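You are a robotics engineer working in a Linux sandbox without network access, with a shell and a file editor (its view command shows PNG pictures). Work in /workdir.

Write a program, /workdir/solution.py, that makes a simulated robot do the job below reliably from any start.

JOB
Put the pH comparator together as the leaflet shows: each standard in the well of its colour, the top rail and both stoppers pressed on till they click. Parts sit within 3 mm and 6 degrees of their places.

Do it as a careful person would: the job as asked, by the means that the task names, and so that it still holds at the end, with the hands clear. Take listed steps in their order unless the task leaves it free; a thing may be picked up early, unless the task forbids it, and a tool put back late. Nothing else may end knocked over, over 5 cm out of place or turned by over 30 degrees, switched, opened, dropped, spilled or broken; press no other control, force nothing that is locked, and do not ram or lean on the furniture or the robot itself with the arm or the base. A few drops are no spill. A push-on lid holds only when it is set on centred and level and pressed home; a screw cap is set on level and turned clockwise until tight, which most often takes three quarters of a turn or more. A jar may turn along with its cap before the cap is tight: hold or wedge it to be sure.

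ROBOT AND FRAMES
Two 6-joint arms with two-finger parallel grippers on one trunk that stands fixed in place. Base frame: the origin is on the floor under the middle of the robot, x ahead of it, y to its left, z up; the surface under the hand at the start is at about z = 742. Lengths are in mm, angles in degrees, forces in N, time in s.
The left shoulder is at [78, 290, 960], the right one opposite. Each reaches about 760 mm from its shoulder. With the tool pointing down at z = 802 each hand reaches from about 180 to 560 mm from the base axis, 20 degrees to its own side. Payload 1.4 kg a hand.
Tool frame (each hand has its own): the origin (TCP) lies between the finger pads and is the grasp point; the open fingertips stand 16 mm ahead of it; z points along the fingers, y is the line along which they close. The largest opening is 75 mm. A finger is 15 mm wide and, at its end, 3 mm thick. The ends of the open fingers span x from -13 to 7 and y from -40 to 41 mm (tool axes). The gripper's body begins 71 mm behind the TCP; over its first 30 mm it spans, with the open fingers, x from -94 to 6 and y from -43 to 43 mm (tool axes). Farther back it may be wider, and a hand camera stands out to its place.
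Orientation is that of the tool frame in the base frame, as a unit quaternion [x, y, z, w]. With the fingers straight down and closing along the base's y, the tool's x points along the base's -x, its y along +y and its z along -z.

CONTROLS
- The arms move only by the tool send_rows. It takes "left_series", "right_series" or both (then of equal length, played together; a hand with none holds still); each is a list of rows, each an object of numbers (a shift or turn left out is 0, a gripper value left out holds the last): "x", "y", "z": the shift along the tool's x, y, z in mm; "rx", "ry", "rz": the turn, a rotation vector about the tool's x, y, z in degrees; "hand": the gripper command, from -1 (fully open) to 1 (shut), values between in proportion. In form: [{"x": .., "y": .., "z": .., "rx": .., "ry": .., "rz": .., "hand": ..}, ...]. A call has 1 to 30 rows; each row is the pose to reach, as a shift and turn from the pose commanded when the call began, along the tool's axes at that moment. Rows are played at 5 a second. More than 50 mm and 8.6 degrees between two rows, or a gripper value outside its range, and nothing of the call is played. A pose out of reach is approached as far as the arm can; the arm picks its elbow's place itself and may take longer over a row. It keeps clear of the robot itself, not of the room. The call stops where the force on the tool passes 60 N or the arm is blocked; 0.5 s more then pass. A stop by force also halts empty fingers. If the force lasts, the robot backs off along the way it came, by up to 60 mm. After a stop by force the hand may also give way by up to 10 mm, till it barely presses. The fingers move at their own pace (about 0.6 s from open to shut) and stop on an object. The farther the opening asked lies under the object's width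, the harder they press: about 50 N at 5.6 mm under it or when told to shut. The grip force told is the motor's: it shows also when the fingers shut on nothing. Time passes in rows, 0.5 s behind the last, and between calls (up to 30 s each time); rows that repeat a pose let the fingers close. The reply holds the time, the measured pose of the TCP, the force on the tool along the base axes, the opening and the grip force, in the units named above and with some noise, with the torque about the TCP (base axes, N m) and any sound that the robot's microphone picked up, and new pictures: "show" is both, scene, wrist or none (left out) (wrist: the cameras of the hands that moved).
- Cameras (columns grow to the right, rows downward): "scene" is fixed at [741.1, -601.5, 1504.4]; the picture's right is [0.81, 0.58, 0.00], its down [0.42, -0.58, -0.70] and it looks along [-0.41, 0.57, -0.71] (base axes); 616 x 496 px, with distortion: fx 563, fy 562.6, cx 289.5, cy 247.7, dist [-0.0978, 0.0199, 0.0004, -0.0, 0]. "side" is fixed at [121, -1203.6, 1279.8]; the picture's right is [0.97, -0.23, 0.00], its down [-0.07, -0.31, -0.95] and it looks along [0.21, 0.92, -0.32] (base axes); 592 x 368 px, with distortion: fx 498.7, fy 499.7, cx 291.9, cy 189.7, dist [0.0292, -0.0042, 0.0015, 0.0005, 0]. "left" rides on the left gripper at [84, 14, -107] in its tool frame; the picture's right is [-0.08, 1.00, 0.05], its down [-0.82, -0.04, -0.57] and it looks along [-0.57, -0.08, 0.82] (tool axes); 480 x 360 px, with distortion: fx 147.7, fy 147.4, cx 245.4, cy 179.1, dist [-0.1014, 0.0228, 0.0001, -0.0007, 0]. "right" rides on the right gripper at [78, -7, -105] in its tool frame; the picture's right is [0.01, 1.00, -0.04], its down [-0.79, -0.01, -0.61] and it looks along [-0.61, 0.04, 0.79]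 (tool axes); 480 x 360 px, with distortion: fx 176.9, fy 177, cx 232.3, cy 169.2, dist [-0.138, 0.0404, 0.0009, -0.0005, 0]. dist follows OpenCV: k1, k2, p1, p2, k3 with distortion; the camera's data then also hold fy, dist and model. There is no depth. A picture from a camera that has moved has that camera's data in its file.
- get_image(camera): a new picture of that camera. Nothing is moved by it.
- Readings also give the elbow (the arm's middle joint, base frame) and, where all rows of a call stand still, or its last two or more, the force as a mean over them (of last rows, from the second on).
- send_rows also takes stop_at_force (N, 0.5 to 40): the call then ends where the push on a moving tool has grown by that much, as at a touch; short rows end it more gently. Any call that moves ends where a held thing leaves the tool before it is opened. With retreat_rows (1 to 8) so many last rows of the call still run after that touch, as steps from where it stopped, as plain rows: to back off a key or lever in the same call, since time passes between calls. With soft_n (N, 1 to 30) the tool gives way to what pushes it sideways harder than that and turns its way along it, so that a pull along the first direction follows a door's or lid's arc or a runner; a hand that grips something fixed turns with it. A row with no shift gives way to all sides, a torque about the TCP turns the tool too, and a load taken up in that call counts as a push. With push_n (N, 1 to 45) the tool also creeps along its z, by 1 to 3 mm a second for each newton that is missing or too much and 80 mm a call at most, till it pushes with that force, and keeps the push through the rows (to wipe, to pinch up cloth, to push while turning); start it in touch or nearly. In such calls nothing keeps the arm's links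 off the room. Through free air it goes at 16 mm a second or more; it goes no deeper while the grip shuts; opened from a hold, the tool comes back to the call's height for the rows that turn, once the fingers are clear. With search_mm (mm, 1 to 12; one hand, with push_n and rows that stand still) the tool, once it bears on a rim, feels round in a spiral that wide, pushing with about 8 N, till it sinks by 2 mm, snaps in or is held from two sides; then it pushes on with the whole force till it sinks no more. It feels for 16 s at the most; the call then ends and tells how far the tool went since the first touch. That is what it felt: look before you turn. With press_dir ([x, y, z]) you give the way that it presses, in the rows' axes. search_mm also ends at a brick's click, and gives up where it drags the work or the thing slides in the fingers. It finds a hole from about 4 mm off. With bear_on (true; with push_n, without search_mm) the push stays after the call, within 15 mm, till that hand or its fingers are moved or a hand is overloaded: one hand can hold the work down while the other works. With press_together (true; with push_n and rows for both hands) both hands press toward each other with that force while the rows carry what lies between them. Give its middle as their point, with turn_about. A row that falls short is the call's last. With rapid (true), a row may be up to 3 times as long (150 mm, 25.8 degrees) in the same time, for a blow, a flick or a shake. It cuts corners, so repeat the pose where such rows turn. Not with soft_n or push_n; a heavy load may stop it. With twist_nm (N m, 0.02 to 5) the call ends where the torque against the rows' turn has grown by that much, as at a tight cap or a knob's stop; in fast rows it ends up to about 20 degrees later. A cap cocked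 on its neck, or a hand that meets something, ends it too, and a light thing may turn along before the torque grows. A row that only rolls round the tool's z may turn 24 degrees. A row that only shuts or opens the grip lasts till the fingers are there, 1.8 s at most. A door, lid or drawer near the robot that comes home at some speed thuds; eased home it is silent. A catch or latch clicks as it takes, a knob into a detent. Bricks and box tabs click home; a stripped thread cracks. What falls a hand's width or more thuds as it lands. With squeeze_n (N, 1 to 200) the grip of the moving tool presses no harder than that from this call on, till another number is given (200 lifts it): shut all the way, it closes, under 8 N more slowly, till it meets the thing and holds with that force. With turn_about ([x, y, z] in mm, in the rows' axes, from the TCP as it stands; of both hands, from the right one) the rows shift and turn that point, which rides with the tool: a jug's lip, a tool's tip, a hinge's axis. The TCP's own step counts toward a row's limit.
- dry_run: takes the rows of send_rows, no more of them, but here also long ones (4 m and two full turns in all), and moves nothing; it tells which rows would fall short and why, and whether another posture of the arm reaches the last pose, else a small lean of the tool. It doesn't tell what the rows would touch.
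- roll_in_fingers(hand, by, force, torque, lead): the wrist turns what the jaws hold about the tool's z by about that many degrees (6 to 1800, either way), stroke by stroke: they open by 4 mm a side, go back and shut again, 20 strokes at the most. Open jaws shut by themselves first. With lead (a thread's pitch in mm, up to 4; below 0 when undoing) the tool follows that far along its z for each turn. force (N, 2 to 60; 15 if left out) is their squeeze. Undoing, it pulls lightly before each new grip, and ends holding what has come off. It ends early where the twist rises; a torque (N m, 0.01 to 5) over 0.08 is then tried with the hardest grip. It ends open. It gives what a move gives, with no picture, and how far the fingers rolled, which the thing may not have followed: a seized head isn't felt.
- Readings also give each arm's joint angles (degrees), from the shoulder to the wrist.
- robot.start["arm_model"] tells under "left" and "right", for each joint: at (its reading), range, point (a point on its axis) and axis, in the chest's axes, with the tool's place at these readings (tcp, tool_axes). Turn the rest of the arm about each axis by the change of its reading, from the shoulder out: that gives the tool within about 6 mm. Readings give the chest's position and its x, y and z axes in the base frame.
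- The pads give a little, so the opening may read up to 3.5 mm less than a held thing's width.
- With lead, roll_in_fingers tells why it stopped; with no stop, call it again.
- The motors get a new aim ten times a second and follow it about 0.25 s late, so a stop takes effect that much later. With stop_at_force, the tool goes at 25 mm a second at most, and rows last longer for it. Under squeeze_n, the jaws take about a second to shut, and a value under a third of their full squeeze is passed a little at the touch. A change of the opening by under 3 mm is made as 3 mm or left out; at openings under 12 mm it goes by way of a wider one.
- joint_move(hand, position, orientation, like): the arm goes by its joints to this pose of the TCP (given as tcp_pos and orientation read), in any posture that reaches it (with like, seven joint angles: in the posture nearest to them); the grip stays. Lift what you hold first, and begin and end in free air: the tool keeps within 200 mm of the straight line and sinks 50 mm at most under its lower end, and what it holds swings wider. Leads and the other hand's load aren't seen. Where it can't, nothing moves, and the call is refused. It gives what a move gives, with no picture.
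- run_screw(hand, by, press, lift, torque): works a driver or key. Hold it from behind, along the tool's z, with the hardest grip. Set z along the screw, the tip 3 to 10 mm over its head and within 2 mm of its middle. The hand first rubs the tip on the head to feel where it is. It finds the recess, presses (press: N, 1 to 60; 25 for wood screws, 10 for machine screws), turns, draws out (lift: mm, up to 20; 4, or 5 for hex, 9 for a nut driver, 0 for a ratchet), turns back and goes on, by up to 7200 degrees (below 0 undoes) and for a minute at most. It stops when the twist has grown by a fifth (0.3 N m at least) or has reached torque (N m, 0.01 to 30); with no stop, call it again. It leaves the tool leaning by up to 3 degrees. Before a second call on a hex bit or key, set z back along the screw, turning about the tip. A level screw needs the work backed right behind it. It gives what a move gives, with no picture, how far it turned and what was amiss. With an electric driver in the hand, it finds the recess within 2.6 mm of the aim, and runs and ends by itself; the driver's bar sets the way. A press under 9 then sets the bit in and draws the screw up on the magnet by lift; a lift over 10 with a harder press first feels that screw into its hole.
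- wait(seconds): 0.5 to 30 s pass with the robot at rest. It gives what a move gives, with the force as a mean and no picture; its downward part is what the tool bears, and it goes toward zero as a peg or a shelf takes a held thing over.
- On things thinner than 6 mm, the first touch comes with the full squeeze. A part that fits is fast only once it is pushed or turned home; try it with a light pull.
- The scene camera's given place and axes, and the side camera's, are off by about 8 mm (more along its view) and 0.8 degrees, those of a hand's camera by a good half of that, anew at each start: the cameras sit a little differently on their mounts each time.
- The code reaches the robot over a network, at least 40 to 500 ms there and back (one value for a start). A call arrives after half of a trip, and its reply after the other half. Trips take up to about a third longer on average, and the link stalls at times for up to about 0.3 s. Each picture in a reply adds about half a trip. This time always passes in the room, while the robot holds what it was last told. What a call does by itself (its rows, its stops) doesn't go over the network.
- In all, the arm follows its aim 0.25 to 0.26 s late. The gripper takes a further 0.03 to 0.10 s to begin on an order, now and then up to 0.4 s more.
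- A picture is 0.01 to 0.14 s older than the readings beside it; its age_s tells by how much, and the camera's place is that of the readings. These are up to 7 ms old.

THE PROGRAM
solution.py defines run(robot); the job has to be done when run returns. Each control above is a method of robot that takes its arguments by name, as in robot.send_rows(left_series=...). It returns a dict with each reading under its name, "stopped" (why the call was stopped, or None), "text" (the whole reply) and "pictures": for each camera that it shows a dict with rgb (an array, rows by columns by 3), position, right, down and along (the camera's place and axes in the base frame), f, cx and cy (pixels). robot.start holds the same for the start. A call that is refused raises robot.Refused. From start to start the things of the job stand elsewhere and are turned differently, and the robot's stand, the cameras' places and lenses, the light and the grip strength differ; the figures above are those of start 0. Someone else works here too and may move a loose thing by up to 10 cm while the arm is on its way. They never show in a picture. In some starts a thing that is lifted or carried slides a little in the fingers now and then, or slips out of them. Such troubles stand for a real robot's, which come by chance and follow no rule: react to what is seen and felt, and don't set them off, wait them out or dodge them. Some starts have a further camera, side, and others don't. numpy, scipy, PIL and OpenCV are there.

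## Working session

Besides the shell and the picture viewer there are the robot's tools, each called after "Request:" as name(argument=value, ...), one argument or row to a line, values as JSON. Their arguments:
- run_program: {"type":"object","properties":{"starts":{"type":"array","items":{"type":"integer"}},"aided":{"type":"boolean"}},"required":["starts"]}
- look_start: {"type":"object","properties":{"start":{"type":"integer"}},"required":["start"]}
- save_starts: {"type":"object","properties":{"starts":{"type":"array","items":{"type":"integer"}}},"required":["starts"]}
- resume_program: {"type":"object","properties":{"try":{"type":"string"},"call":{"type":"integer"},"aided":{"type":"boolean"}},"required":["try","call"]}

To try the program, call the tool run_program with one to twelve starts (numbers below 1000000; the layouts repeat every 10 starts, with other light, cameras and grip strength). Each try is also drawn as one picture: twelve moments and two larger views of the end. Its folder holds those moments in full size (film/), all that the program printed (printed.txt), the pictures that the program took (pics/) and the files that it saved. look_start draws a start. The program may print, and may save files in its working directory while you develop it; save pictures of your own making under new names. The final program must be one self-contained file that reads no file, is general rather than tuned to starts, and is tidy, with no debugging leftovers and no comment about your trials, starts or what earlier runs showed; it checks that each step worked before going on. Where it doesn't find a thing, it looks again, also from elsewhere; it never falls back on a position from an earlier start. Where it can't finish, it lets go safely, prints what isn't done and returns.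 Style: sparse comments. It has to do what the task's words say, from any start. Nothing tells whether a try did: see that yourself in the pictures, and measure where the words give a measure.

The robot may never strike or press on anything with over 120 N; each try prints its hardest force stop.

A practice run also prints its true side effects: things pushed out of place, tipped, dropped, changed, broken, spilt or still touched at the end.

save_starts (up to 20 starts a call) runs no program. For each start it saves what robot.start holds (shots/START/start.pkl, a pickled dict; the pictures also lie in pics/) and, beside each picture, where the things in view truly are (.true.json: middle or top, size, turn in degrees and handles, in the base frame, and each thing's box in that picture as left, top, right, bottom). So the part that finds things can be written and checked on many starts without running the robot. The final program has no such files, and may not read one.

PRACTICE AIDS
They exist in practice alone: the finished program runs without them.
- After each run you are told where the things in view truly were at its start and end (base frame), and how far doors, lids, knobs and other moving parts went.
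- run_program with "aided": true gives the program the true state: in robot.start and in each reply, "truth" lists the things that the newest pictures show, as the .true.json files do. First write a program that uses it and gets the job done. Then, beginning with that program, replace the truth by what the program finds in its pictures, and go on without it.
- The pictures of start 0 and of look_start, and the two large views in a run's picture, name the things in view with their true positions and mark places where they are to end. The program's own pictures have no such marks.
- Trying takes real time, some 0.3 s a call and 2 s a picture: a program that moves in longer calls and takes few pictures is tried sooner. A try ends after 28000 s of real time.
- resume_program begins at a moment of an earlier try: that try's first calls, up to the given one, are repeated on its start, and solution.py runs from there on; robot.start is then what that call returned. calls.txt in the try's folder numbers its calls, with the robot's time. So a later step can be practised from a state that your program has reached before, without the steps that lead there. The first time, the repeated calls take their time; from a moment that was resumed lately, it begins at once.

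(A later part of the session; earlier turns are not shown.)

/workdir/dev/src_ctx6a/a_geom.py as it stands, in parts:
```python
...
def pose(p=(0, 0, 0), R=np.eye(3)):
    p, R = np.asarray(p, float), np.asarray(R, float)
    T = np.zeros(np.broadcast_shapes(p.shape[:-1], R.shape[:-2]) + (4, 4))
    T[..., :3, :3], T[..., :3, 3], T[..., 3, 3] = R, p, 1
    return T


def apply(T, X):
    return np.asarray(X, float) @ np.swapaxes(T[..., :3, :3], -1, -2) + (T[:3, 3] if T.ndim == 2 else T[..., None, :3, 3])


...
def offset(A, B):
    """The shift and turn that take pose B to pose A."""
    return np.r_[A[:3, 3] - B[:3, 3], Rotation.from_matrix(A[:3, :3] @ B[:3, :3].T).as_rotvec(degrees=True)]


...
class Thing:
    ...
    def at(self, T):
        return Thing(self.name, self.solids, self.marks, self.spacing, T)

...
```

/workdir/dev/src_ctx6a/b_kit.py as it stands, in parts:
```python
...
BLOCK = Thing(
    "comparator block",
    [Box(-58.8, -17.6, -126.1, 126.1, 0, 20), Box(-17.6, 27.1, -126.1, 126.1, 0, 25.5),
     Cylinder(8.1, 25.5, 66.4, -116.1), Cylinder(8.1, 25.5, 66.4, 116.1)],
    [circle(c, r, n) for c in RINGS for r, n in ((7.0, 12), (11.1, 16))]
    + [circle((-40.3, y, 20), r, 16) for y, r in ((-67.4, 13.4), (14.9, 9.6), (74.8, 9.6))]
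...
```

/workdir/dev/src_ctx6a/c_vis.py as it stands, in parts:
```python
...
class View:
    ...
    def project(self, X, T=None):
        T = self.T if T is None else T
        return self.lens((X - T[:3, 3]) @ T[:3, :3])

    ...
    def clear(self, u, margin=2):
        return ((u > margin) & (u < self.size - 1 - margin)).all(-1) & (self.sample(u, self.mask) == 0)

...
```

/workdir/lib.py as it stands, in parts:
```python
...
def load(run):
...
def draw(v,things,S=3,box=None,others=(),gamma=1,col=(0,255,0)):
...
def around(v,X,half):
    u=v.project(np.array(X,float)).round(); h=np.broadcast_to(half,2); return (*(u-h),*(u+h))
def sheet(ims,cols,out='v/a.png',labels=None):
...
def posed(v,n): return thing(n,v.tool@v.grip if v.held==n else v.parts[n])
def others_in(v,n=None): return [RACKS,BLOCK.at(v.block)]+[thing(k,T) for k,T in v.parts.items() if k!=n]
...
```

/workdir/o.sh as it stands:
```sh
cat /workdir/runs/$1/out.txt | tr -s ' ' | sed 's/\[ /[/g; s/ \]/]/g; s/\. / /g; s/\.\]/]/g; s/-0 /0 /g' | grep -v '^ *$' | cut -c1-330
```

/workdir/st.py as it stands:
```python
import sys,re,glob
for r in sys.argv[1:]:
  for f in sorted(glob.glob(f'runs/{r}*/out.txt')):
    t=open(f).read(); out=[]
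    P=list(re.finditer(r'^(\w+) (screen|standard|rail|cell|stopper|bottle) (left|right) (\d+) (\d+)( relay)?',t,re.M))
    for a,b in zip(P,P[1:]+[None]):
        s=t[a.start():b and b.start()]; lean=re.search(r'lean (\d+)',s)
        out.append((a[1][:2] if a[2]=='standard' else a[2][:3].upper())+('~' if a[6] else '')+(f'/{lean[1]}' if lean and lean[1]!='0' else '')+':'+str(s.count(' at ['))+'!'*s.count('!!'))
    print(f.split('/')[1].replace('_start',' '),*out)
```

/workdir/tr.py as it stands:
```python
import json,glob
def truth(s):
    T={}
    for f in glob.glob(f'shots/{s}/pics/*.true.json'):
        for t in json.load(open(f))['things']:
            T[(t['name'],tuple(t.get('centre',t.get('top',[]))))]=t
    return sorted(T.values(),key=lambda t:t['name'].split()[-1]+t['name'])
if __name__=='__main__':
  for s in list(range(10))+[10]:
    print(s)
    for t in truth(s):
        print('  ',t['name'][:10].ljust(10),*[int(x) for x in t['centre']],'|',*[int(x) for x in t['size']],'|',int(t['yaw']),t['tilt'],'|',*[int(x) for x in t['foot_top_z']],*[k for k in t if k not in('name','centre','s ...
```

```bash
cd /workdir && python3 st.py 027; sh o.sh 027_start23 | grep -v '^ \[' | sed -n '/top rail/,$p' | cut -c1-220 | head -70
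```

```text
027 20 SCR:2 pu:2 bl:1 te:3 gr:1 ye:1 or:1 re:1 RAI/3:1 CEL:1 CEL:5 STO:1 STO:1 BOT:1
027 21 SCR/6:1 pu:1 bl:1 te:2 gr:1 ye:2 or:1 re:1 RAI/9:2 CEL:1 CEL:1 STO:1 STO:1 STO:0 STO:1 STO:1 STO~:0 STO~:0 STO:0 STO:1 STO:1 STO:1
027 22 SCR/12:12! SCR/9:1 pu:1 bl:1 te:1 gr:1 ye~:1 ye:1 or:2 re:2 RAI/6:2 CEL:2 CEL:1 STO:1 STO:1 BOT:1
027 23 SCR/27:3 pu~:1 pu:1 bl:4 te:2 gr:2 ye:2 or:1 re:2 RAI/15:2 RAI/3:1 RAI/3:1
027 24 SCR:1 pu:3 bl:2 te:1 gr:1 ye:1 or:1 re:1 RAI:0 RAI~/36:1 RAI:1 CEL:1 CEL:1 STO:1 STO:1 BOT:1
027 27 SCR:1 pu:1 bl:1 te:1 gr:1 ye:1 or:1 re:1 RAI:1 CEL:1 CEL:0 CEL~:0 CEL:0 CEL:0 CEL:0 CEL:0 CEL:0 CEL:12! CEL:1 STO:1 STO~:0 STO:0 STO:0 STO:0 STO~:0 STO~:0 STO~:0
top rail left 35 27 0.4 check [0 0.2 -0] 0.6 0.65 0.3 gap 17.8 off [-0.5 0 -0.2]
 lean 15 6.2 6.1 1.8 
 in hand [-0.3 -0.3 -0.1 0 0 0] 0.72 0.67 2.0 1.4 1.5 0.6 at [-0.5 0 12.2 0.1 0 11.7] then [3.7 1.9 6.3 1.8 1.9 5.6] 9 [-0.1 1.6 0.4] 
 in hand [-0.4 -0.3 -0.1 0 0 0] 0.69 0.65 1.5 1.7 2.0 1.9 1.9 2.0 2.2 2.2 1.2 at [0.8 0.1 11.5 0.3 0.1 11.3] then [0.6 -0.4 6.6 0.4 -0.4 5.6] 9 [-1.1 0.5 -0.3] 
 released, block [8.5 -1.2 0.9]
 lifts [1.1 1.1] 0.56 0.6
1.1 [-0.4 -1.6 10] [9.6 0.1 79.7] False
 lifts [1 1] 0.57 0.6
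1.1 [-3.5 0.6 7.3] [8.8 67.9 79.4] False
 lifts [1 0.8] 0.57 0.6
2.9 2.0 3.7 1.3 [-1.3 -0.5 8.8] [13 -70.8 78.9] False
 lifts [1.4 1] 0.6 0.62
2.6 1.2 [-1.8 0.6 10.4] [12.6 -0.2 79.3] False
 lifts [1 1.1] 0.61 0.75
1.0 [0.8 -0.4 9.7] [13.1 68.7 79.5] False
 lifts [0.9 1.1] 0.54 0.67
2.9 2.6 0.5 [-0.7 0.6 8.3] [21.9 -68.1 79.2] False
 lifts [1.2 0.9] 0.58 0.69
1.7 1.5 0.5 [-3.6 -1.1 5.6] [22.2 1.8 79.6] False
 lifts [1 0.9] 0.58 0.7
1.2 [-1.2 0.6 10.4] [17.4 70.8 79.7] False
top rail: no hand can take it from there
 lifts [0.9 1.1] 0.59 0.68
2.0 1.7 2.2 0.8 [1.1 -0.6 6.4] [25 -4 80.1] False
 lifts [1 1.1] 0.59 0.68
1.2 [-0.3 -0.8 11.7] [16.6 69.8 79.1] False
 lifts [0.9 1.1] 0.58 0.67
1.5 2.9 2.0 2.1 0.8 [2.3 1.1 4.9] [28.6 -67.5 79.8] False
 lifts [1 1] 0.56 0.65
0.8 [-1.2 1.3 9.1] [22.3 0.5 79.9] False
 lifts [0.9 1] 0.57 0.71
1.7 4.7 2.6 1.4 [0.9 -0.7 8.8] [19.5 68.1 79.5] False
 lifts [0.8 1] 0.58 0.73
2.1 1.3 [0.6 1.8 9.5] [29.1 -67.3 79.4] False
 lifts [1.1 1] 0.57 0.72
2.7 0.8 [1 1.1 6] [37.1 5.7 80] False
 lifts [1.2 1.1] 0.56 0.72
1.1 [1 0.2 5.3] [31.4 70 80.1] False
found [35 1 68] 0 3
top rail: no hand can take it from there
 lifts [1.1 1.1] 0.59 0.71
0.9 [0.7 1.5 6.4] [41.5 7.3 80.3] False
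 lifts [1.3 0.9] 0.54 0.7
1.4 1.4 1.2 [-1.2 -0.2 6.6] [31.9 67.9 80] False
 lifts [0.9 0.9] 0.54 0.72
2.1 2.0 1.3 [-0.6 -0.4 6.9] [41 -66.2 79.5] False
 lifts [1.1 1.1] 0.53 0.61
1.5 2.3 0.7 [1 -1.7 5.9] [36.9 -4.1 80.1] False
 lifts [1.2 1] 0.56 0.64
2.6 2.9 0.8 [-4.2 3.5 6.1] [30.3 65.9 79.8] False
 lifts [0.8 1] 0.57 0.71
1.8 2.6 0.8 [1.6 1.2 6.9] [44.5 -52.8 80] False
 lifts [1 0.9] 0.57 0.73
0.8 [-1.3 1.2 6] [38.4 5.7 79.9] False
 lifts [0.9 0.7] 0.54 0.72
0.8 [0 0.3 5.8] [32.2 78.1 80] False
found [30 11 68] 0 2
top rail: no hand can take it from there
 lifts [0.7 0.8] 0.57 0.72
1.8 1.1 [0.6 -0.8 5.9] [35.5 12.9 80.2] False
 lifts [0.9 0.8] 0.52 0.72
1.0 [1 -0.8 6] [34.3 78.7 80] False
 lifts [0.9 0.9] 0.51 0.72
1.9 1.3 0.8 [-4.2 -0.8 7.2] [37.7 -56.3 79.8] False
 lifts [0.5 0.7] 0.56 0.72
2.4 0.8 [4.8 1.5 6.3] [42.5 19.6 79.4] False
 lifts [0.8 0.9] 0.57 0.73
1.1 [3.9 -2.2 7.8] [36.8 73.6 80.1] False
 lifts [0.9 0.8] 0.54 0.72
0.7 [0 0.9 4.9] [34.8 -55.1 79.9] False
```

```bash
cd /workdir && sh o.sh 027_start27 | grep -v '^ \[' | sed -n '/top rail/,$p' | cut -c1-260 | head -50; echo ======; sh o.sh 027_start21 | grep -v '^ \[' | sed -n '/middle cell/,$p' | cut -c1-260 | head -50
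```

```text
top rail right 1 8 0.6 check [0 -0.2 0] 0.7 0.68 0.9 gap 18.1 off [-0.9 0.1 -0.3]
 lean 0 3.2 0.8 
 in hand [0 -0.4 -0.1 0 0 -0.3] 0.56 0.67 2.4 2.0 0.9 at [-0.7 0.5 11.9 -0.8 0.5 12.2] then [0.1 -0.2 3.1 0.1 -0.2 3.3] 9 [1.1 0.8 0.1] << 333 send_rows heard: snap >>
then [0.5 -0.2 0.7 0.4 -0.2 0.9] 9 [1.5 2.6 5] 
 released, block [0.3 0.8 0]
middle cell right 15 3 0.7 check [-0.4 0.4 -0] 0.52 0.66 0.5 gap 17.6 off [0.7 -0.2 0.3]
 lean 0 0.9 
 in hand [-0.5 -1.2 -0.1 -0.2 -0.4 0] 0.45 0.74 0.4 at [-1.2 -0.2 15.9] then [-0.4 -0.3 7.2] 12 [0.9 1.1 1.3] then [0.2 -0.4 0.3] 12 [0.4 0.3 2.9] 
 released, block [0.6 0.3 0]
 lifts [0.6 0.6] 0.39 0.59
outer cell left 33 6 0.8 check [-1.7 0.2 -0.3] 0.26 0.72 0.9 outer cell: it wasn't between the fingers
found [-88 245 21] 88 2
outer cell left 12 39 relay 1.8 check [-0.3 -0.9 -1.8] 0.35 0.58 0.6 outer cell: it wasn't between the fingers
found [-10 67 39] 0 0
outer cell: no hand reaches the place to press
outer cell: no hand reaches the place to press
outer cell: no hand reaches the place to press
outer cell: no hand reaches the place to press
outer cell: no hand reaches the place to press
outer cell: no hand reaches the place to press
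outer cell: no hand reaches the place to press
outer cell: no hand reaches the place to press
outer cell: no hand reaches the place to press
outer cell: no hand reaches the place to press
outer cell: no hand reaches the place to press
outer cell: no hand reaches the place to press
outer cell: no hand reaches the place to press
outer cell: no hand reaches the place to press
outer cell: no hand reaches the place to press
outer cell: no hand reaches the place to press
outer cell: no hand reaches the place to press
outer cell: no hand reaches the place to press
outer cell: no hand reaches the place to press
outer cell: no hand reaches the place to press
outer cell: no hand reaches the place to press
outer cell: no hand reaches the place to press
outer cell: no hand reaches the place to press
outer cell: no hand reaches the place to press
outer cell: no hand reaches the place to press
outer cell: no hand reaches the place to press
outer cell: no hand reaches the place to press
outer cell: no hand reaches the place to press
outer cell: no hand reaches the place to press
outer cell: no hand reaches the place to press
outer cell: no hand can take it from there
found [-75 -186 25] 92 -178
outer cell right 32 7 0.8 check [-6.2 -8.6 -1.9] 0.31 0.7 outer cell: it isn't where it was
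found [-41 3 46] 0 0
outer cell right 21 4 1.4 check [-0.1 -1.5 0] 0.25 0.62 0.5 outer cell: it wasn't between the fingers
found [-30 -191 20] 85 -182
======
middle cell left 33 5 3.7 2.4 2.3 check [-0.9 -0.3 -0] 0.55 0.73 2.0 0.7 gap 17.6 off [0.2 1.3 -0.9]
 lean 0 0.3 
 in hand [-0.6 0.5 -0.1 -0.4 -0.2 0.1] 0.53 0.73 1.1 0.5 at [-0.8 0.4 14.6] then [-0.2 0 7.7] 12 [0.1 -0.1 1] then [0.3 -0.4 0.6] 12 [0.2 0.3 3.7] 
 released, block [0 0.5 0.2]
 lifts [-0.1 -0.1] 0.39 0.75
outer cell right 50 9 1.5 check [0.5 0 -0] 0.45 0.63 1.1 gap 17.4 off [0.7 -0.9 -0.4]
 lean 0 1.3 
 in hand [0.4 0.2 0.3 -0.5 0 0.3] 0.48 0.61 2.1 1.4 2.0 0.8 at [-0.4 0 16.3] then [0.8 0.5 7.9] 12 [-0.3 1.1 1.1] then [1.3 0.7 -0.6] 12 [0.1 -0.5 0.8] 
 released, block [-0.7 -0.1 -0.1]
 lifts [0.1 0.1] 0.43 0.68
middle stopper right 39 8 1.2 check [0.5 -0.2 0] 0.65 0.56 1.5 2.0 1.0 gap 19.4 off [-1.6 -0.1 -2.1]
 lean 0 3.3 2.6 2.1 
 in hand [0.2 0.4 0.2 0 -0.1 -0] 0.51 0.54 2.4 0.8 at [-0.5 0.1 10.5] then [-0.8 -0.2 0.6] 7 [-1.9 -1.6 1.3] then [0.9 1.3 0.5] 7 [-0.1 0.1 3.1] 
 released, block [0.9 0.4 -0]
 lifts [1.1 1.1] 0.62 0.67
2.5 2.2 2.7 1.5 [-1.9 0.7 5] [-39.5 16.4 67.5] False
<< 435 send_rows heard: snap >>
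outer stopper right 45 12 1.2 check [0.1 -0.4 0] 0.34 0.59 1.1 gap 19.4 off [1.1 -0.5 0.5]
 lean 0 3.5 1.5 
 in hand [-0.5 0.1 4.3 0 -0.1 -0] 0.44 0.44 3.4 3.7 2.1 2.8 2.8 1.9 1.7 4.8 1.9 at [-1.4 -1 12.6] then [-1.7 -1.1 2.2] 7 [-0.3 0.8 1.1] then [-1.6 -1.3 -0.4] 7 [-0.5 0.6 1.6] 
 released, block [-1.2 0 -2]
 lifts [-0.1 -0.1] 0.18 0.47
 lifts [7.3 7.3] 0.16 0.68
outer stopper: it isn't in its place
found [-147 35 9] 0 0
outer stopper left 15 5 0.9 check [0.4 0.4 -0] 0.35 0.64 0.8 outer stopper: it wasn't between the fingers
found [-137 34 10] 90 -137
outer stopper left 33 7 1.3 check [-0.1 0.2 2.7] 0.55 0.77 1.8 1.2 gap 19.6 off [0.2 -0.8 0.1]
 lean 0 1.1 
 in hand [-0.4 0.2 -0.2 0 -0.2 -0] 0.51 0.62 0.6 at [-0.2 0.4 10.2] then [-0.9 0.5 0.7] 7 [0.4 -0.6 1.2] then [-1.3 0.7 -2.6] 7 [-0.5 -0.8 2.6] 
 released, block [0.7 -2 0.3]
 lifts [-0.4 -0.4] 0.23 0.65
 lifts [2.9 2.9] 0.16 0.7
outer stopper: it isn't in its place
found [-105 81 9] 0 0
outer stopper left 15 5 1.9 check [0 -0.1 0] 0.64 0.76 0.4 gap 19.4 off [-0.2 0 0.7]
 lean 0 1.3 
 in hand [-0.1 0.2 0 0.1 0 -0] 0.41 0.61 0.5 at [-0.9 0.9 9.3] then [-0.4 0.6 2.3] 7 [0.2 0.3 1.7] then [0.6 0.2 -2] 7 [-0.2 -1.1 1] 
 released, block [0.7 -2.2 0.1]
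 lifts [6 6] 0.18 0.66
 lifts [-0.3 -0.3] 0.14 0.71
outer stopper: it isn't in its place
found [-29 -177 28] 95 -27
outer stopper right 47 27 relay 1.7 check [0.7 1 0.3] 0.06 0.58 outer stopper: it isn't where it was
found [-154 -308 25] 93 0
outer stopper right 3 24 relay 0.5 check [1.4 6.2 1.9] 0.37 0.57 0.3 outer stopper: it wasn't between the fingers
found [-16 -104 59] 0 0
outer stopper right 50 12 2.4 1.2 check [6.1 7 0.1] 0.22 0.64 outer stopper: it isn't where it was
found [-218 63 2] 0 0
outer stopper left 15 5 1.9 check [0.5 -0.4 -0] 0.38 0.75 0.5 gap 19.4 off [0.4 0.4 -0.6]
```

```bash
cd /workdir && cat lib.py; cat src/c_wfind.py
```

```text
import glob,pickle,sys,json
for f in sorted(glob.glob('/workdir/src/[a-w]_*.py')): exec(compile(open(f).read(),f,'exec'))
from PIL import Image
from tr import truth
np.set_printoptions(suppress=True,precision=2,linewidth=200)
SURVEYS={s:f'runs/009_start{s}' for s in (0,2,3,4,5,7,9)}; SURVEYS.update({1:'runs/008_start1',6:'runs/007_start6',8:'runs/007_start8'})
class FakeRobot:
    def __init__(s,start): s.start=start
def load(run):
    L=pickle.load(open(run+'/log.pkl','rb'))
    arms={s:Arm(FakeRobot(L['log'][0][2]),s) for s in('left','right')}
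    views=[]
    for d in L['views']:
        v=View(L['log'][d['i']][2]['pictures'][d['side']]); a=arms[d['side']]
        a.x,a.gap,a.kit,a.bracket=d['x'],d['gap'],d['kit'],d['bracket']
        v.mask=a.hand_mask(v); v.__dict__.update(d); views.append(v)
    return L,views,arms
def draw(v,things,S=3,box=None,others=(),gamma=1,col=(0,255,0)):
    im=(255*(v.image/255)**gamma).astype(np.uint8)
    if box is None: box=(0,0,*v.size)
    l,t,r,b=map(int,box)
    M=np.array([[S,0,(0.5-l)*S-0.5],[0,S,(0.5-t)*S-0.5]],float)
    im=cv2.warpAffine(im,M,(int((r-l)*S),int((b-t)*S)),flags=cv2.INTER_CUBIC)
    for th in things:
        X=apply(th.T,th.edges(v.eye)[:,:3]); X=X[v.sees(X,others)]
        for u in v.project(X): cv2.circle(im,tuple(((u@M[:,:2].T+M[:,2])*16).round().astype(int).tolist()),12,col,-1,cv2.LINE_AA,4)
    return im
def around(v,X,half):
    u=v.project(np.array(X,float)).round(); h=np.broadcast_to(half,2); return (*(u-h),*(u+h))
def sheet(ims,cols,out='v/a.png',labels=None):
    h=max(i.shape[0] for i in ims); w=max(i.shape[1] for i in ims)
    M=np.zeros((h*((len(ims)+cols-1)//cols),w*cols,3),np.uint8)
    for k,i in enumerate(ims):
        i=np.ascontiguousarray(np.clip(i,0,255).astype(np.uint8))
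        if i.ndim==2: i=np.dstack([i]*3)
        if labels: cv2.putText(i,str(labels[k]),(2,11),0,0.4,(0,0,0),3); cv2.putText(i,str(labels[k]),(2,11),0,0.4,(255,255,0),1)
        M[k//cols*h:k//cols*h+i.shape[0],k%cols*w:k%cols*w+i.shape[1]]=i
    Image.fromarray(M).save(out)
def all_edges(th,eye):
    e=apply(inv(th.T),eye); E=np.concatenate([s.edges(e,th.spacing) for s in th.solids]+th.marks)
    return np.c_[apply(th.T,E[:,:3]),E[:,3:]@th.T[:3,:3].T]
def fit_shape(make,p,views,others=(),reaches=(4,3,2,2),prior=3,maxd=400):
    p=np.array(p,float);p0=p.copy()
    for reach in reaches:
        H=np.eye(len(p))/np.square(prior); b=H@(p0-p); th=make(p); ths=[make(p+1e-4*e) for e in np.eye(len(p))]
        for v in views:
            E=all_edges(th,v.eye); ok=v.sees(E[:,:3],others)&~th.hides(v.eye,E[:,:3],-0.25)&(norm(E[:,:3]-v.eye,axis=1)<maxd)
            if ok.sum()<5: continue
            u,n,w=v.match(E[ok,:3],E[ok,3:],reach)
            r=((v.project(E[ok,:3])-u)*n).sum(1); w=w/(1+(r/(0.22*reach))**2)
            try: A=np.array([(((v.project(all_edges(t,v.eye)[ok,:3])-u)*n).sum(1)-r)/1e-4 for t in ths]).T
            except IndexError: continue
            H+=A.T@(A*w[:,None])/.36; b-=A.T@(w*r)/.36
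        p=p+np.linalg.solve(H,b)
    return p,np.sqrt(np.diag(inv(H)))
def replay(run,others=()):
    L=pickle.load(open(run+'/log.pkl','rb')); R=FakeRobot(L['log'][0][2])
    arms={s:Arm(R,s) for s in('left','right')}; views=[]
    for d in L['views']:
        a=arms[d['side']]; a.q,a.lag,a.gap,a.kit=d['q'],d['lag'],d['gap'],d['kit']
        R.get_image=lambda camera: L['log'][d['i']][2]
        before=a.tool; v=a.look(others); v.before=before; v.side=d['side']; v.q=a.q; v.lag=a.lag; views.append(v)
    return L,views,arms
BLK={0:(472,-25,6),1:(588,94,8),2:(585,-156,-2),3:(607,12,4),4:(466,26,14),5:(517,-71,7),6:(486,7,10),7:(528,-205,-7),8:(461,-59,-1),9:(586,-240,-9)}
def survey(s):
    L,V,arms=load(SURVEYS[s]); P,X=pickle.load(open(f'v/rep{s}.pkl','rb'))
    for v,(T,sup) in zip(V,P): v.T,v.support=T,sup
    for k in arms: arms[k].x=X[k]
    return V,arms
def kit_truth(s):
    T=truth(s%10); sc=[t for t in T if t['name']=='top rail'][0]['size'][0]/250
    z0=[t for t in T if t['name']=='opal screen'][0]['foot_top_z'][0]
    x,y,a=BLK[s%10]; K=pose((x,y,z0),about(2,a))@pose((15.85*sc,0,0))
    return [(t['name'],apply(inv(K),[*t['centre'][:2],t['foot_top_z'][0]])/sc,wrap(t['yaw']-a-90,180)) for t in T if 'bo' not in t['name'].split()[-1][:2] and 'block' not in t['name'] or 'bottle' in t['name']]
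def extra(o): return [l for l in o['text'].split('\n') if not l.startswith(('left_','right_','chest','clock','left joints','right joints'))]
def thing(n,T): return Thing(n,*SHAPES[n.split()[-1]]).at(T)
def posed(v,n): return thing(n,v.tool@v.grip if v.held==n else v.parts[n])
def others_in(v,n=None): return [RACKS,BLOCK.at(v.block)]+[thing(k,T) for k,T in v.parts.items() if k!=n]
def fake_job(L,arms):
    job=Job(FakeRobot(L['log'][0][2])); job.arms=list(arms.values()); return job
def history(L,word):
    last={}
    for i,(n,k,o) in enumerate(L['log']):
        for t in o.get('truth') or []:
            if word in t['name']:
                key=(tuple(t['centre']),t['yaw'],t['tilt'])
                if key not in last: print(i,o.get('clock'),t['name'],key)
                last[key]=1
def kit_frame(L):
    T=L['log'][0][2]['truth']; b=[t for t in T if 'block' in t['name']][0]
    sc=[t for t in T if t['name']=='top rail'][0]['size'][0]/250
    return pose((*b['centre'][:2],b['foot_top_z'][0]),about(2,b['yaw']+90))@pose((15.85*sc,0,0)),sc
def true_at(L,i,word):
    K,sc=kit_frame(L)
    return [((apply(inv(K),t['centre'])/sc).round(),t['yaw'],t['tilt']) for t in L['log'][i][2].get('truth') or [] if word in t['name']]
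def edge_map(views, z, xs, ys):
    """The edges that the views agree on at height z, each as strength * exp(2i * direction of its normal)."""
    total, weight = np.zeros((len(xs), len(ys)), np.complex64), np.full((len(xs), len(ys)), 0.03, np.float32)
    for view in views:
        i, j = (np.flatnonzero(abs(g - e) < 1.3 * view.eye[2]) for g, e in zip((xs, ys), view.eye))
        i, j = i[:len(i) // 5 * 5], j[:len(j) // 5 * 5]
        if len(i) and len(j):
            X = np.stack(np.broadcast_arrays(xs[i[2::5], None], ys[j[2::5]], z), -1)
            u, far = view.project(X), norm(view.eye - X, axis=-1)
            w = view.clear(u, 6) * ((view.eye[2] - z) / far) ** 2 * (200 / far) ** 2
            w = w * cv2.erode((w > 0).astype(np.uint8), None, borderValue=0)
            u, w = (cv2.resize(a.astype(np.float32), (len(j), len(i))) for a in (u, w))
            top = cv2.remap(view.image, u, None, cv2.INTER_LINEAR)
            g = np.square(cv2.Sobel(top, -1, 0, 1) + 1j * cv2.Sobel(top, -1, 1, 0)).sum(-1)
            window = np.s_[i[0]:i[-1] + 1, j[0]:j[-1] + 1]
            total[window] += w * g / (abs(g) + 50 ** 2)
            weight[window] += w
    return total / weight


def outline_peaks(edges, outline, yaws, count):
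    """The best places for a level outline in an edge map: (score, row, column, yaw)."""
    best, angle = np.zeros(edges.shape, np.float32), np.zeros(edges.shape)
    half = int(abs(outline[:, :2]).max() * 1.1) + 2
    for yaw in yaws:
        R, kernel = about(2, yaw), np.zeros((2 * half + 1,) * 2, np.complex64)
        cells = np.round(outline[:, :3] @ R.T).astype(int) + half
        np.add.at(kernel, (cells[:, 0], cells[:, 1]), -np.exp(2j * np.radians(heading(outline[:, 3:]) + yaw)))
        score = sum(cv2.filter2D(f(edges).copy(), -1, f(kernel).copy()) for f in (np.real, np.imag)) / len(outline)
        angle[score > best], best = yaw, np.maximum(best, score)
    i, j = np.nonzero((best == cv2.dilate(best, np.ones((15, 15)))) & (best > 0.08))
    return sorted(zip(best[i, j], i, j, angle[i, j]), reverse=True)[:count]


def fit_pose(thing, views, others, doubt, reaches=(3, 2, 2), axes=None):
    """Fit a thing to the views. doubt is how far it may shift along and turn about axes. Returns pose and support."""
    axes = pose(thing.T[:3, 3]) if axes is None else axes
    local, prior, v = inv(axes) @ thing.T, np.diag(np.maximum(doubt, 1e-3) ** -2.0), np.zeros(6)
    for reach in reaches:
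        found = [Matches(view, thing.at(axes @ nudged(pose(), v) @ local), others, reach) for view in views]
        r, A = jacobian(lambda x: np.concatenate([m.residual(axes @ nudged(pose(), x) @ local) for m in found]), v)
        v = v - np.linalg.solve(A.T @ A + prior, A.T @ r + prior @ v)
    return axes @ nudged(pose(), v) @ local, sum(m.weight.sum() for m in found) / (len(r) + 10)


def refit(thing, views, others, axes, guesses):
    """The best fit from several guesses, each a nudge along and about axes, its doubt and a handicap."""
    fits = [fit_pose(thing.at(axes @ nudged(pose(), v) @ inv(axes) @ thing.T), views, others, doubt, (4, 3, 2, 2), axes)
            for v, doubt, _ in guesses]
    return fits[np.argmax([fit[1] - guess[2] for fit, guess in zip(fits, guesses)])]


def colour(views, thing, z, others):
    """The median hue, saturation and value of a thing's side at height z, or of its top."""
    found = []
    for view in views:
        eye = apply(inv(thing.T), view.eye) - z * UP
        toward = eye * [1, thing.round, 0]
        toward /= norm(toward) + 1e-9
        if z >= thing.height or toward @ eye > 0.3 * norm(eye):
            X = apply(thing.T, [z * UP + toward * thing.radius * (z < thing.height)])
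            found += list(view.sample(view.project(X))[view.sees(X, others)])
    return cv2.cvtColor(np.float32([[np.median(found or [(0, 0, 0)], axis=0)]]), cv2.COLOR_RGB2HSV)[0, 0]


def slid_by(view, standard):
    """How much lower than it is thought to be a standard's coloured body is seen to begin under its cap."""
    toward, slides = apply(inv(standard.T), view.eye) * [1, 1, 0], np.arange(0, 24, 0.5)
    X = np.outer(standard.solids[0].z1 - slides, UP) + standard.radius * toward / norm(toward)
    rgb = view.sample(view.project(apply(standard.T, X)))
    tint = np.minimum(hue_strength(rgb, HUES[standard.name.split()[0]]) / (rgb.max(-1) + 12), 0.3)
    return slides[np.cumsum((0.15 - tint) * (rgb.max(-1) > 35)).argmax()]


def graduation(views, cell, z):
    """How clearly a thin line shows round a cell at height z."""
    E, found = circle(z * UP, cell.radius, 24), [0]
    X, along = apply(cell.T, E[:, :3]), E[:, 3:] @ cell.T[:3, :3].T
    for view in views:
        u, n = view.across(X, along)
        ridge = abs(2 * view.sample(u) - view.sample(u + 1.2 * n) - view.sample(u - 1.2 * n)).mean(1)
        found += list(ridge[view.clear(u) & ~cell.hides(view.eye, X, -0.2)])
    return np.mean(found)


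def looks_right(part, views, others):
    """Whether the colours and marks at the part's pose are the part's own."""
    top = part.height - 5 * (tilt(part.T) > 30)
    (hue, tint, light), side = (colour(views, part, z, others) for z in (top, 0.65 * part.height))
    if part.kind == "rail":
        return 0 < light < 140
    if part.kind == "bottle":
        return tint > 0.3 and abs(wrap(hue)) < 25
    return tint < 0.26 and light > 115 and (part.kind != "standard" or side[1] > 0.33)


def sort_standards(parts):
    """Share out the poses found among the standards so that the hues seen there fit best."""
    found = [(part.T, part.hue) for part in parts if part.T is not None]
    misfit = wrap(np.subtract.outer([hue for _, hue in found], [HUES[part.name.split()[0]] for part in parts]))
    for part in parts:
        part.T = None
    for i, j in zip(*linear_sum_assignment(np.minimum(misfit ** 2, 40 ** 2))):
        if abs(misfit[i, j]) < 25:
            parts[j].T, parts[j].hue = found[i]


def is_free(part, things):
    top, feet = apply(part.T, [0, 0, 0.8 * part.height]), apply(part.T, part.feet)
    return all(t.distance(top) > min(part.radius, 6) - 1 and (tilt(part.T) < 30 or t.distance(feet).min() > -3) for t in things)


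def attitudes(part, fallen):
    """The ways in which a part may rest: its poses over the ground, its outline from above, that outline's height and yaws."""
    r, l, h = part.solids[-1 if part.round else 0].hi
    ways = [([pose()], circle(0, r, 64), h, [0]) if part.round else ([pose()], rectangle(-r, r, -l, l, 0, 1), h, range(0, 180, 2))]
    half = part.half_width(UP)
    lying = pose(R=about(2, np.arange(0, 360, 30))) @ pose(part.radius * UP, about(1, 90)) @ pose((half - h) * UP)
    if fallen and part.kind == "stopper":
        ways.append(([pose(h * UP, about(1, 180)), *lying], circle(0, r, 64), h - part.solids[0].hi[2], [0]))
    elif fallen:
        ways.append((lying[::6], rectangle(-half, half, -part.length, part.length, 0, 1), part.radius * (2 - part.round),
                     range(0, 180, 5 if part.round else 2)))
    return ways


def candidates(part, views, things, xs, ys, fallen):
    """Poses at which the views show the part, the clearest first, each with the views that show it best."""
    found = []
    grounds = [0, TABLE_Z] + fallen * [7.5, 14.4, 22, *PERCHES.get(part.kind, ())]
    for (poses, outline, height, yaws), ground in itertools.product(attitudes(part, fallen), grounds):
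        z = ground + 1.5 * (part.kind == "rail")
        peaks = outline_peaks(edge_map(views, z + height, xs, ys), outline, yaws, 30 if part.round else 4)
        for (score, i, j, yaw), rest in itertools.product(peaks, poses):
            axes = pose((xs[i], ys[j], z), about(2, yaw))
            guess, lying = part.at(axes @ rest), abs(rest[2, 2]) < 0.5
            rim = BOARD.distance(np.array([xs[i], ys[j], TABLE_Z / 2]))
            if score < 0.25 or not (rim < 3 if ground >= 0 else rim > -3 or not part.round) or not is_free(guess, things):
                continue
            if ground > 30 and min(thing.distance(axes[:3, 3]) for thing in things) > 20:
                continue
            near = sorted((v for v in views if v.clear(v.project(guess.middle))), key=lambda v: norm(v.eye - guess.middle))[:6]
            if near and (not part.round or looks_right(guess, near, things)):
                propped = lying and ground > 0
                doubt = (3, 3, 4 * propped, 0, 8 * propped, 10) if part.round else (3, 5, 3, 1, 0, 2)
                T, support = fit_pose(guess, near, things, (3, 5, 0.5, 0.3, 0, 2) if part.kind == "screen" else doubt,
                                      (3, 3, 2, 2)[not lying:], axes)
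                if score * support > 0.1 and is_free(part.at(T), things) and looks_right(part.at(T), near, things):
                    marked = max(graduation(near, part.at(T), z) for z in (33, 33.8, 34.6)) if part.kind == "cell" else 0
                    found.append((support * score ** 0.3 * (0.9 if ground > 0 else 1) + 0.01 * min(marked, 12), T, near))
    return sorted(found, key=lambda f: -f[0])
```

```bash
cd /workdir && cat src/c_vis.py
```

```text
# ---------------------------------------------------------------- pictures

class View:
    """A picture with its lens; T is the camera's pose."""

    def __init__(self, picture):
        self.image = picture["rgb"].astype(np.float32)
        self.size = np.array(self.image.shape[1::-1])
        self.f = np.array([picture["f"], picture.get("fy", picture["f"])])
        self.c = np.array([picture["cx"], picture["cy"]])
        self.dist = np.array(picture.get("dist", np.zeros(5)))
        axes = np.c_[picture["right"], picture["down"], picture["along"]]
        self.T = pose(picture["position"], Rotation.from_matrix(axes).as_matrix())
        self.mask = np.zeros(self.image.shape[:2], np.uint8)
        r = np.linspace(0, 4, 400)
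        bent = r * (1 + self.dist[0] * r ** 2 + self.dist[1] * r ** 4 + self.dist[4] * r ** 6)
        n = np.argmax((np.gradient(bent) <= 0) | (bent * self.f[0] > 0.55 * norm(self.size)) | (r == 4))
        self.radii = bent[:n], r[:n]

    @property
    def eye(self):
        return self.T[:3, 3]

    def lens(self, X):
        z = np.maximum(X[..., 2], 1e-3)
        x, y = X[..., 0] / z, X[..., 1] / z
        valid = x * x + y * y <= self.radii[1][-1] ** 2
        r = np.minimum(x * x + y * y, self.radii[1][-1] ** 2)
        k1, k2, p1, p2, k3 = self.dist
        g = 1 + r * (k1 + r * (k2 + r * k3))
        return np.stack([x * g + valid * (2 * p1 * x * y + p2 * (r + 2 * x * x)),
                         y * g + valid * (p1 * (r + 2 * y * y) + 2 * p2 * x * y)], -1) * self.f + self.c

    def project(self, X, T=None):
        T = self.T if T is None else T
        return self.lens((X - T[:3, 3]) @ T[:3, :3])

    def on_plane(self, u, z):
        v = (np.asarray(u, float) - self.c) / self.f
        r = norm(v, axis=-1, keepdims=True) + 1e-9
        d = np.concatenate([v * np.interp(r, *self.radii) / r, np.ones_like(r)], -1) @ self.T[:3, :3].T
        return self.eye + d * (z - self.eye[2]) / d[..., 2:]

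    def sample(self, u, image=None):
        image = self.image if image is None else image
        n = u.size // 2
        flat = np.zeros((n // 1000 + 1, 1000, 2), np.float32)
        flat.reshape(-1, 2)[:n] = np.clip(u.reshape(-1, 2), -9, 9999)
        out = cv2.remap(image, flat, None, cv2.INTER_LINEAR, borderMode=cv2.BORDER_REPLICATE)
        return out.reshape(-1, *image.shape[2:])[:n].reshape(u.shape[:-1] + image.shape[2:])

    def clear(self, u, margin=2):
        return ((u > margin) & (u < self.size - 1 - margin)).all(-1) & (self.sample(u, self.mask) == 0)

    def sees(self, X, things):
        seen = self.clear(self.project(X))
        for thing in things:
            seen &= ~thing.hides(self.eye, X, 1.0 if thing.kind in SHAPES else -0.3)
        return seen

    def across(self, X, along):
        """The pixels of edge samples and the normals to the edges there."""
        u = self.project(X)
        t = self.project(X + 0.2 * along) - u
        return u, t[..., ::-1] * [1, -1] / (norm(t, axis=-1, keepdims=True) + 1e-9)

    def contrast(self, u, n):
        """How clearly, from 0 to 1, an edge with normal n passes through pixel u."""
        g = norm(self.sample(u + n) - self.sample(u - n), axis=-1)
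        return self.clear(u) * g / (g + 30)

    def match(self, X, along, reach):
        """Seek edges across the projected samples: their pixels, normals and strengths from 0 to 1."""
        u, n = self.across(X, along)
        t = n[:, ::-1] * [-1, 1]
        k = np.arange(-reach - 1.5, reach + 1.51, 0.5)
        across = u[:, None] + k[:, None] * n[:, None]
        I = sum(self.sample(across + s * t[:, None]) for s in (-0.7, 0, 0.7)) / 3
        g = norm(I[:, 4:] + I[:, 3:-1] - I[:, 1:-3] - I[:, :-4], axis=2) / 5.2
        k = k[3:-3]
        peak = (g[:, 1:-1] >= g[:, :-2]) & (g[:, 1:-1] > g[:, 2:])
        score = peak * np.sqrt(g[:, 1:-1]) * np.exp(-0.5 * (k / reach) ** 2)
        i, j = np.arange(len(X)), score.argmax(1)
        a, b, c = g[i, j], g[i, j + 1], g[i, j + 2]
        d = np.clip(k[j] + 0.25 * (a - c) / np.minimum(a - 2 * b + c, -1e-6), -reach, reach)
        return u + n * d[:, None], n, peak.any(1) * np.clip((b - 1.5) / 6, 0, 1)


class Matches:
    """The edges of one thing as found in one view."""

    def __init__(self, view, thing, others, reach):
        E = thing.edges(view.eye)
        E = E[view.sees(apply(thing.T, E[:, :3]), others)]
        self.view, self.X = view, E[:, :3]
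        self.u, self.n, self.strength = view.match(apply(thing.T, self.X), E[:, 3:] @ thing.T[:3, :3].T, reach)
        self.weight = self.strength / (1 + (self.miss(thing.T) / (0.22 * reach)) ** 2)

    def miss(self, T, camera=None):
        return ((self.view.project(apply(T, self.X), camera) - self.u) * self.n).sum(1)

    def residual(self, T, camera=None):
        return self.miss(T, camera) * np.sqrt(self.weight) / 0.6


def seen_edges(view, thing, others):
    """A thing's edge samples that the view shows: points and directions."""
    E = thing.edges(view.eye)
    E = np.c_[apply(thing.T, E[:, :3]), E[:, 3:] @ thing.T[:3, :3].T]
    return E[view.sees(E[:, :3], others)]


def best_shift(view, E):
    """Some of the edge samples and their pixels, after the one shift of them all that fits the picture best."""
    u, n = view.across(E[:, :3], E[:, 3:])
    shifts = grid(*[np.arange(-15, 16, 1.5)] * 2).T
    span = norm(view.project(E[:, :3] + E[:, 3:]) - u, axis=1)
    some = np.s_[::len(E) // 12 + 1]
    return E[some, :3], u[some] + shifts[(view.contrast(u + shifts[:, None], n) @ span).argmax()]


def locate_camera(view, spread, block, parts, thorough):
    """Fit view.T, whose covariance is spread, and the block's place on the board to their edges.

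    Returns what the picture tells about the camera, as an information matrix and vector, or None.
    """
    T0, B0 = view.T, block.T

    def poses(v):
        return nudged(B0, np.r_[v[6:8], 0, 0, 0, v[8]]), nudged(T0, v[:6])

    def fit(reaches, loose, slid, points=(), pixels=()):
        prior, v = inv(block_diag(spread + loose, block.spread + np.diag([slid, slid, slid / 3]) ** 2)), np.zeros(9)

        def solve(residual):
            r, A = jacobian(lambda x: residual(*poses(x)).ravel(), v)
            return v - np.linalg.solve(A.T @ A + prior, A.T @ r + prior @ v), A.T @ A + prior

        for _ in range(4 if len(points) else 0):
            v = solve(lambda B, T: view.project(apply(B @ inv(B0), points), T) - pixels)[0]
        for reach in reaches:
            B, view.T = poses(v)
            a, b = Matches(view, block.at(B), parts + [RACKS], reach), Matches(view, RACKS, parts + [block.at(B)], reach)
            v, info = solve(lambda B, T: np.r_[a.residual(B, T), b.residual(RACKS.T, T)])
        view.T = T0
        support = min((a.weight.sum() + b.weight.sum()) / (len(a.X) + len(b.X) + 20), (a.weight.sum() + 50) / (len(a.X) + 50))
        return support - 0.03 * (len(points) > 0), v, inv(info), spread + loose

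    fits, wide = [fit((3, 2, 2), 0, 0)], (6, 5, 4, 3, 2, 2, 2)
    if thorough or fits[0][0] < 0.5:
        E = seen_edges(view, block, parts)
        both = np.r_[E, seen_edges(view, RACKS, parts + [block])]
        if len(both) > 40:
            fits.append(fit(wide, np.diag([1.5] * 3 + [0.7] * 3) ** 2, 0, *best_shift(view, both)))
        if len(E) > 100:
            fits.append(fit(wide, 0, 5, *best_shift(view, E)))
    if thorough or max(f[0] for f in fits) < 0.45:
        rings = find_rings(view, apply(B0, RINGS[3]), 170, range(-60, 61, 2))
        if rings:
            fits.append(fit(wide, 0, 0 if thorough else 50, apply(B0, RINGS[list(rings)]), list(rings.values())))
    view.support, v, spreads, prior = max(fits, key=lambda f: f[0])
    if view.support < (0.4 if thorough else 0.34):
        view.support = 0
        return None
    (block.T, view.T), block.spread = poses(v), spreads[6:, 6:] + np.diag([0.1, 0.1, 0.03]) ** 2
    return inv(spreads[:6, :6]) - inv(prior), inv(spreads[:6, :6]) @ v[:6]


def hue_strength(rgb, hue):
    a, b = rgb[..., 0] - (rgb[..., 1] + rgb[..., 2]) / 2, 0.866 * (rgb[..., 1] - rgb[..., 2])
    c, s = float(np.cos(np.radians(hue))), float(np.sin(np.radians(hue)))
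    return np.maximum(0, a * c + b * s - 1.3 * np.abs(b * c - a * s))


def find_rings(view, centre, half, yaws):
    """Seek the row of coloured wells on the level plane round centre: {ring's index: pixel}."""
    step, pad = 1.5, 90
    g = np.arange(-half, half, step)
    u = view.project(np.stack(np.broadcast_arrays(centre[0] + g[:, None], centre[1] + g, centre[2]), -1))
    top = view.sample(u) * view.clear(u)[..., None]
    r = np.hypot(*np.mgrid[-12:13, -12:13]) * step
    ring, rest = np.exp(-0.5 * ((r - 9.5) / 2.5) ** 2), 2.0 * (r < 4) + ((r > 14) & (r < 18))
    maps = [cv2.filter2D(hue_strength(top, h), -1, ring / ring.sum() - rest / rest.sum()) for h in HUES.values()]
    soft = [np.pad(np.sqrt(np.maximum(cv2.dilate(m, np.ones((3, 3))), 0)), pad) for m in maps]
    best, n = -1, len(g)
    for yaw, pitch in itertools.product(np.radians(yaws), np.arange(26, 36)):
        steps = np.round(np.arange(-3, 4)[:, None] * pitch / step * [-np.sin(yaw), np.cos(yaw)]).astype(int)
        total = sum(m[pad + i:pad + i + n, pad + j:pad + j + n] for m, (i, j) in zip(soft, steps))
        if total.max() > best:
            best, cells = total.max(), np.unravel_index(total.argmax(), total.shape) + steps
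    rings = {}
    for k, (i, j) in enumerate(cells):
        if 3 <= min(i, j) and max(i, j) < n - 3:
            near = maps[k][i - 3:i + 4, j - 3:j + 4]
            if near.max() > 4:
                rings[k] = u[i - 3:i + 4, j - 3:j + 4].reshape(-1, 2)[near.argmax()]
    return rings if len(rings) >= 5 else {}
```

```bash
cd /workdir && cat > t.py <<'E'
from lib import *
L,V,arms=load('runs/027_start21')
ims=[];lab=[]
for k,v in enumerate(V):
    if 400<v.i<475:
        X=apply(v.block,(-40.3,74.8,45))
        if v.clear(v.project(X)) and norm(v.eye-X)<260:
            ims.append(draw(v,[],3,around(v,X,(55,45)))); lab.append(f'{v.i} {v.held}')
print(len(ims))
sheet(ims[:12],4,labels=lab)
E
python3 t.py
```

```text
9
```

View /workdir/v/a.png

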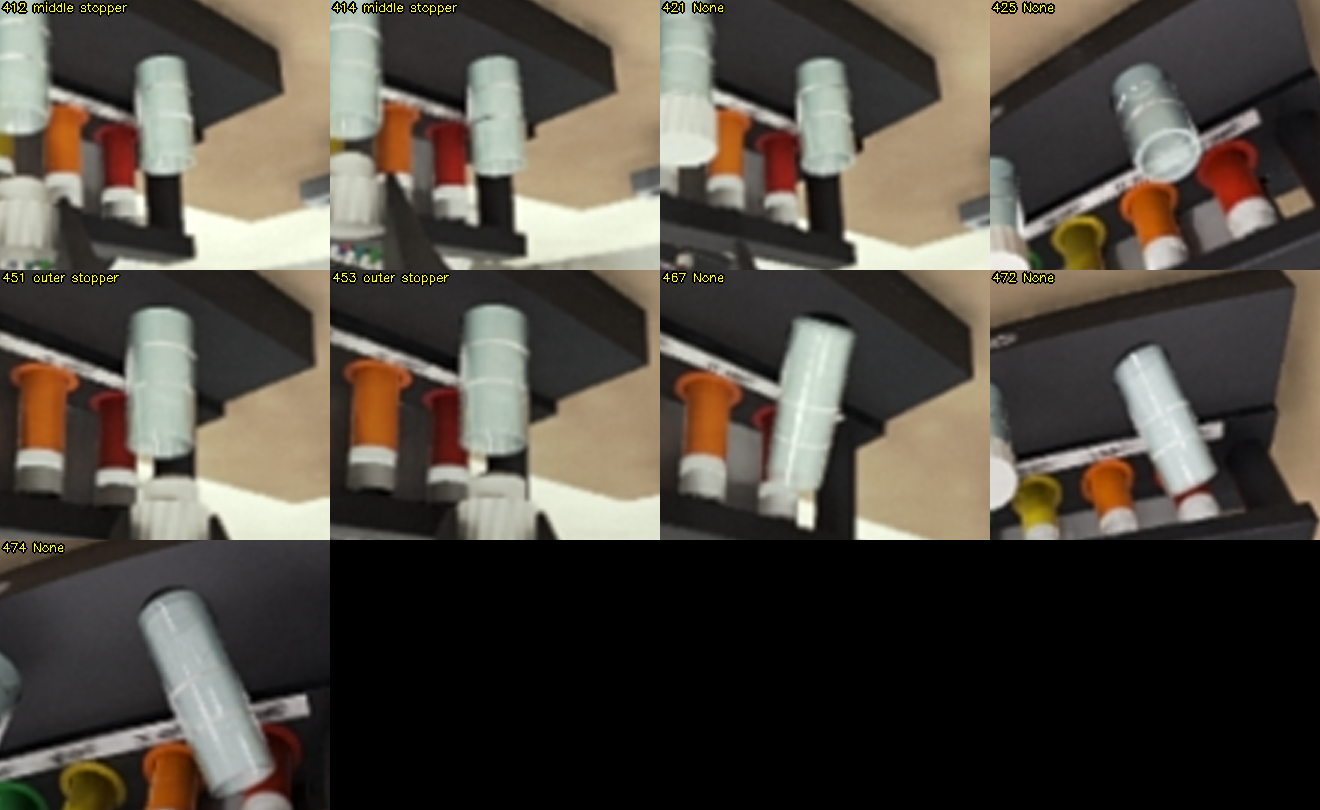

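```bash
cd /workdir && cat > t.py <<'E'
from lib import *
L,V,arms=load('runs/027_start21')
for m in L['moves']:
    if 440<m['i']<468: print(m['i'],L['log'][m['i']][0],m['tool'][:3,3].round(1),m['tool'][:3,2].round(2),m['tool'][:3,1].round(2),m['force'],L['log'][m['i']][2]['right_finger_gap'],m['q'].round(0))
ims=[];lab=[]
for v in V:
    if v.i in(451,453,467):
        print(v.i,v.support,offset(v.block,pose()),offset(v.tool,v.model))
        ims.append(draw(v,[BLOCK.at(v.block)]+([posed(v,v.held)] if v.held else []),2,(80,30,400,280),others=others_in(v,v.held)[2:])); lab.append(v.i)
sheet(ims,2,labels=lab)
E
python3 t.py
```

```text
441 send_rows [-118.3 -383.1   90.9] [ 0.7  -0.12 -0.7 ] [0.17 0.98 0.  ] [-0.2  1.2  1.8] 36.3 [  0.  26. 119. -13.  90.  -2.]
443 send_rows [-119.6 -383.6   33.6] [ 0.7  -0.12 -0.71] [ 0.17  0.99 -0.  ] [0.5 1.2 1.5] 36.3 [  0.  35. 121. -24.  90.  -2.]
444 send_rows [-118.6 -382.9   14.4] [ 0.7  -0.12 -0.71] [0.17 0.99 0.  ] [0.4 0.2 2.4] 36.3 [  0.  39. 121. -28.  90.  -2.]
446 send_rows [-117.2 -383.5   45.2] [ 0.7  -0.12 -0.7 ] [0.17 0.99 0.  ] [-0.1 -0.4 -2.5] 19.4 [  0.  33. 120. -23.  90.  -2.]
447 send_rows [-114.4 -383.5  119.1] [ 0.71 -0.11 -0.7 ] [0.17 0.99 0.01] [-0.2  0.4 -2.5] 19.4 [  0.  22. 116.  -8.  89.  -2.]
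448 send_rows [-39.6  73.8  95.6] [ 0.55  0.47 -0.69] [-0.65  0.76  0.  ] [-1.9 -1.7  0.2] 19.4 [43. 75. 26. 29. 84. -7.]
449 send_rows [-46.7  69.2  91.6] [ 0.54  0.45 -0.71] [-0.64  0.77  0.  ] [-3.3 -2.4  0.7] 19.4 [43. 73. 29. 29. 84. -7.]
450 send_rows [-45.3  70.7  93.4] [ 0.54  0.46 -0.7 ] [-0.64  0.77  0.  ] [1.5 0.5 1.5] 19.4 [43. 73. 30. 28. 84. -7.]
452 send_rows [-45.1  68.8  92.7] [ 0.55  0.45 -0.71] [-0.64  0.77 -0.01] [-4.8 -3.2  0.2] 19.4 [43. 73. 30. 28. 85. -7.]
454 send_rows [-49.   69.6  80.6] [ 0.56  0.44 -0.71] [-0.61  0.79 -0.  ] [-3.  -2.5  1.4] 19.1 [43. 72. 35. 24. 86. -5.]
455 send_rows [-45.7  69.6  89.5] [ 0.57  0.44 -0.69] [-0.61  0.79 -0.01] [0.3 1.2 1. ] 19.1 [43. 72. 34. 24. 87. -5.]
456 send_rows [-46.9  67.2  81.8] [ 0.56  0.43 -0.71] [-0.61  0.79 -0.  ] [-1.5 -1.5  1.1] 19.1 [43. 73. 34. 25. 86. -5.]
457 send_rows [-44.9  69.3  86.9] [ 0.57  0.44 -0.7 ] [-0.61  0.79 -0.  ] [-0.1  0.8  0.3] 19.1 [43. 72. 33. 24. 86. -5.]
458 send_rows [-45.1  69.3  87.3] [ 0.57  0.44 -0.7 ] [-0.61  0.79  0.  ] [0.2 0.5 1.7] 19.1 [43. 72. 34. 24. 86. -5.]
459 send_rows [-47.2  70.2  85.5] [ 0.56  0.44 -0.7 ] [-0.61  0.79 -0.  ] [-1.3 -0.1  1.6] 19.1 [43. 72. 34. 24. 87. -5.]
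460 send_rows [-46.6  69.3  87. ] [ 0.57  0.43 -0.7 ] [-0.61  0.79 -0.01] [-0.9  0.   2.1] 19.1 [43. 72. 33. 25. 87. -5.]
461 send_rows [-45.8  68.1  76.5] [ 0.56  0.44 -0.7 ] [-0.61  0.79 -0.  ] [1.  1.3 1.3] 19.1 [43. 73. 35. 23. 86. -5.]
462 send_rows [-47.5  68.1  87.1] [ 0.56  0.43 -0.7 ] [-0.61  0.79 -0.  ] [-0.7 -0.2  1.7] 19.1 [43. 72. 34. 25. 86. -5.]
463 send_rows [-47.8  68.   76.8] [ 0.56  0.44 -0.7 ] [-0.61  0.79 -0.  ] [-0.3  0.8  1.1] 19.1 [43. 72. 36. 23. 86. -5.]
464 send_rows [-47.6  67.8  74.1] [ 0.56  0.44 -0.7 ] [-0.61  0.79 -0.  ] [-0.5  0.6  1.6] 19.1 [43. 72. 36. 22. 86. -5.]
466 send_rows [-44.6  68.4 115.7] [ 0.57  0.44 -0.7 ] [-0.62  0.79 -0.01] [-5.9 -4.5 -0.3] 26.2 [43. 72. 27. 31. 86. -6.]
451 0.4372373169677699 [-1.64 -0.19  0.    0.    0.   -2.06] [-1.44 -0.52 -1.34 -0.18  0.53  0.44]
453 0.4415574327191395 [-1.21 -0.03  0.    0.    0.   -1.96] [-1.05  0.43 -0.88 -0.04  0.27  0.2 ]
467 0.4685748635460054 [-1.67 -0.2   0.    0.    0.   -2.12] [-0.41  0.28 -1.4  -0.16  0.55  0.3 ]
```

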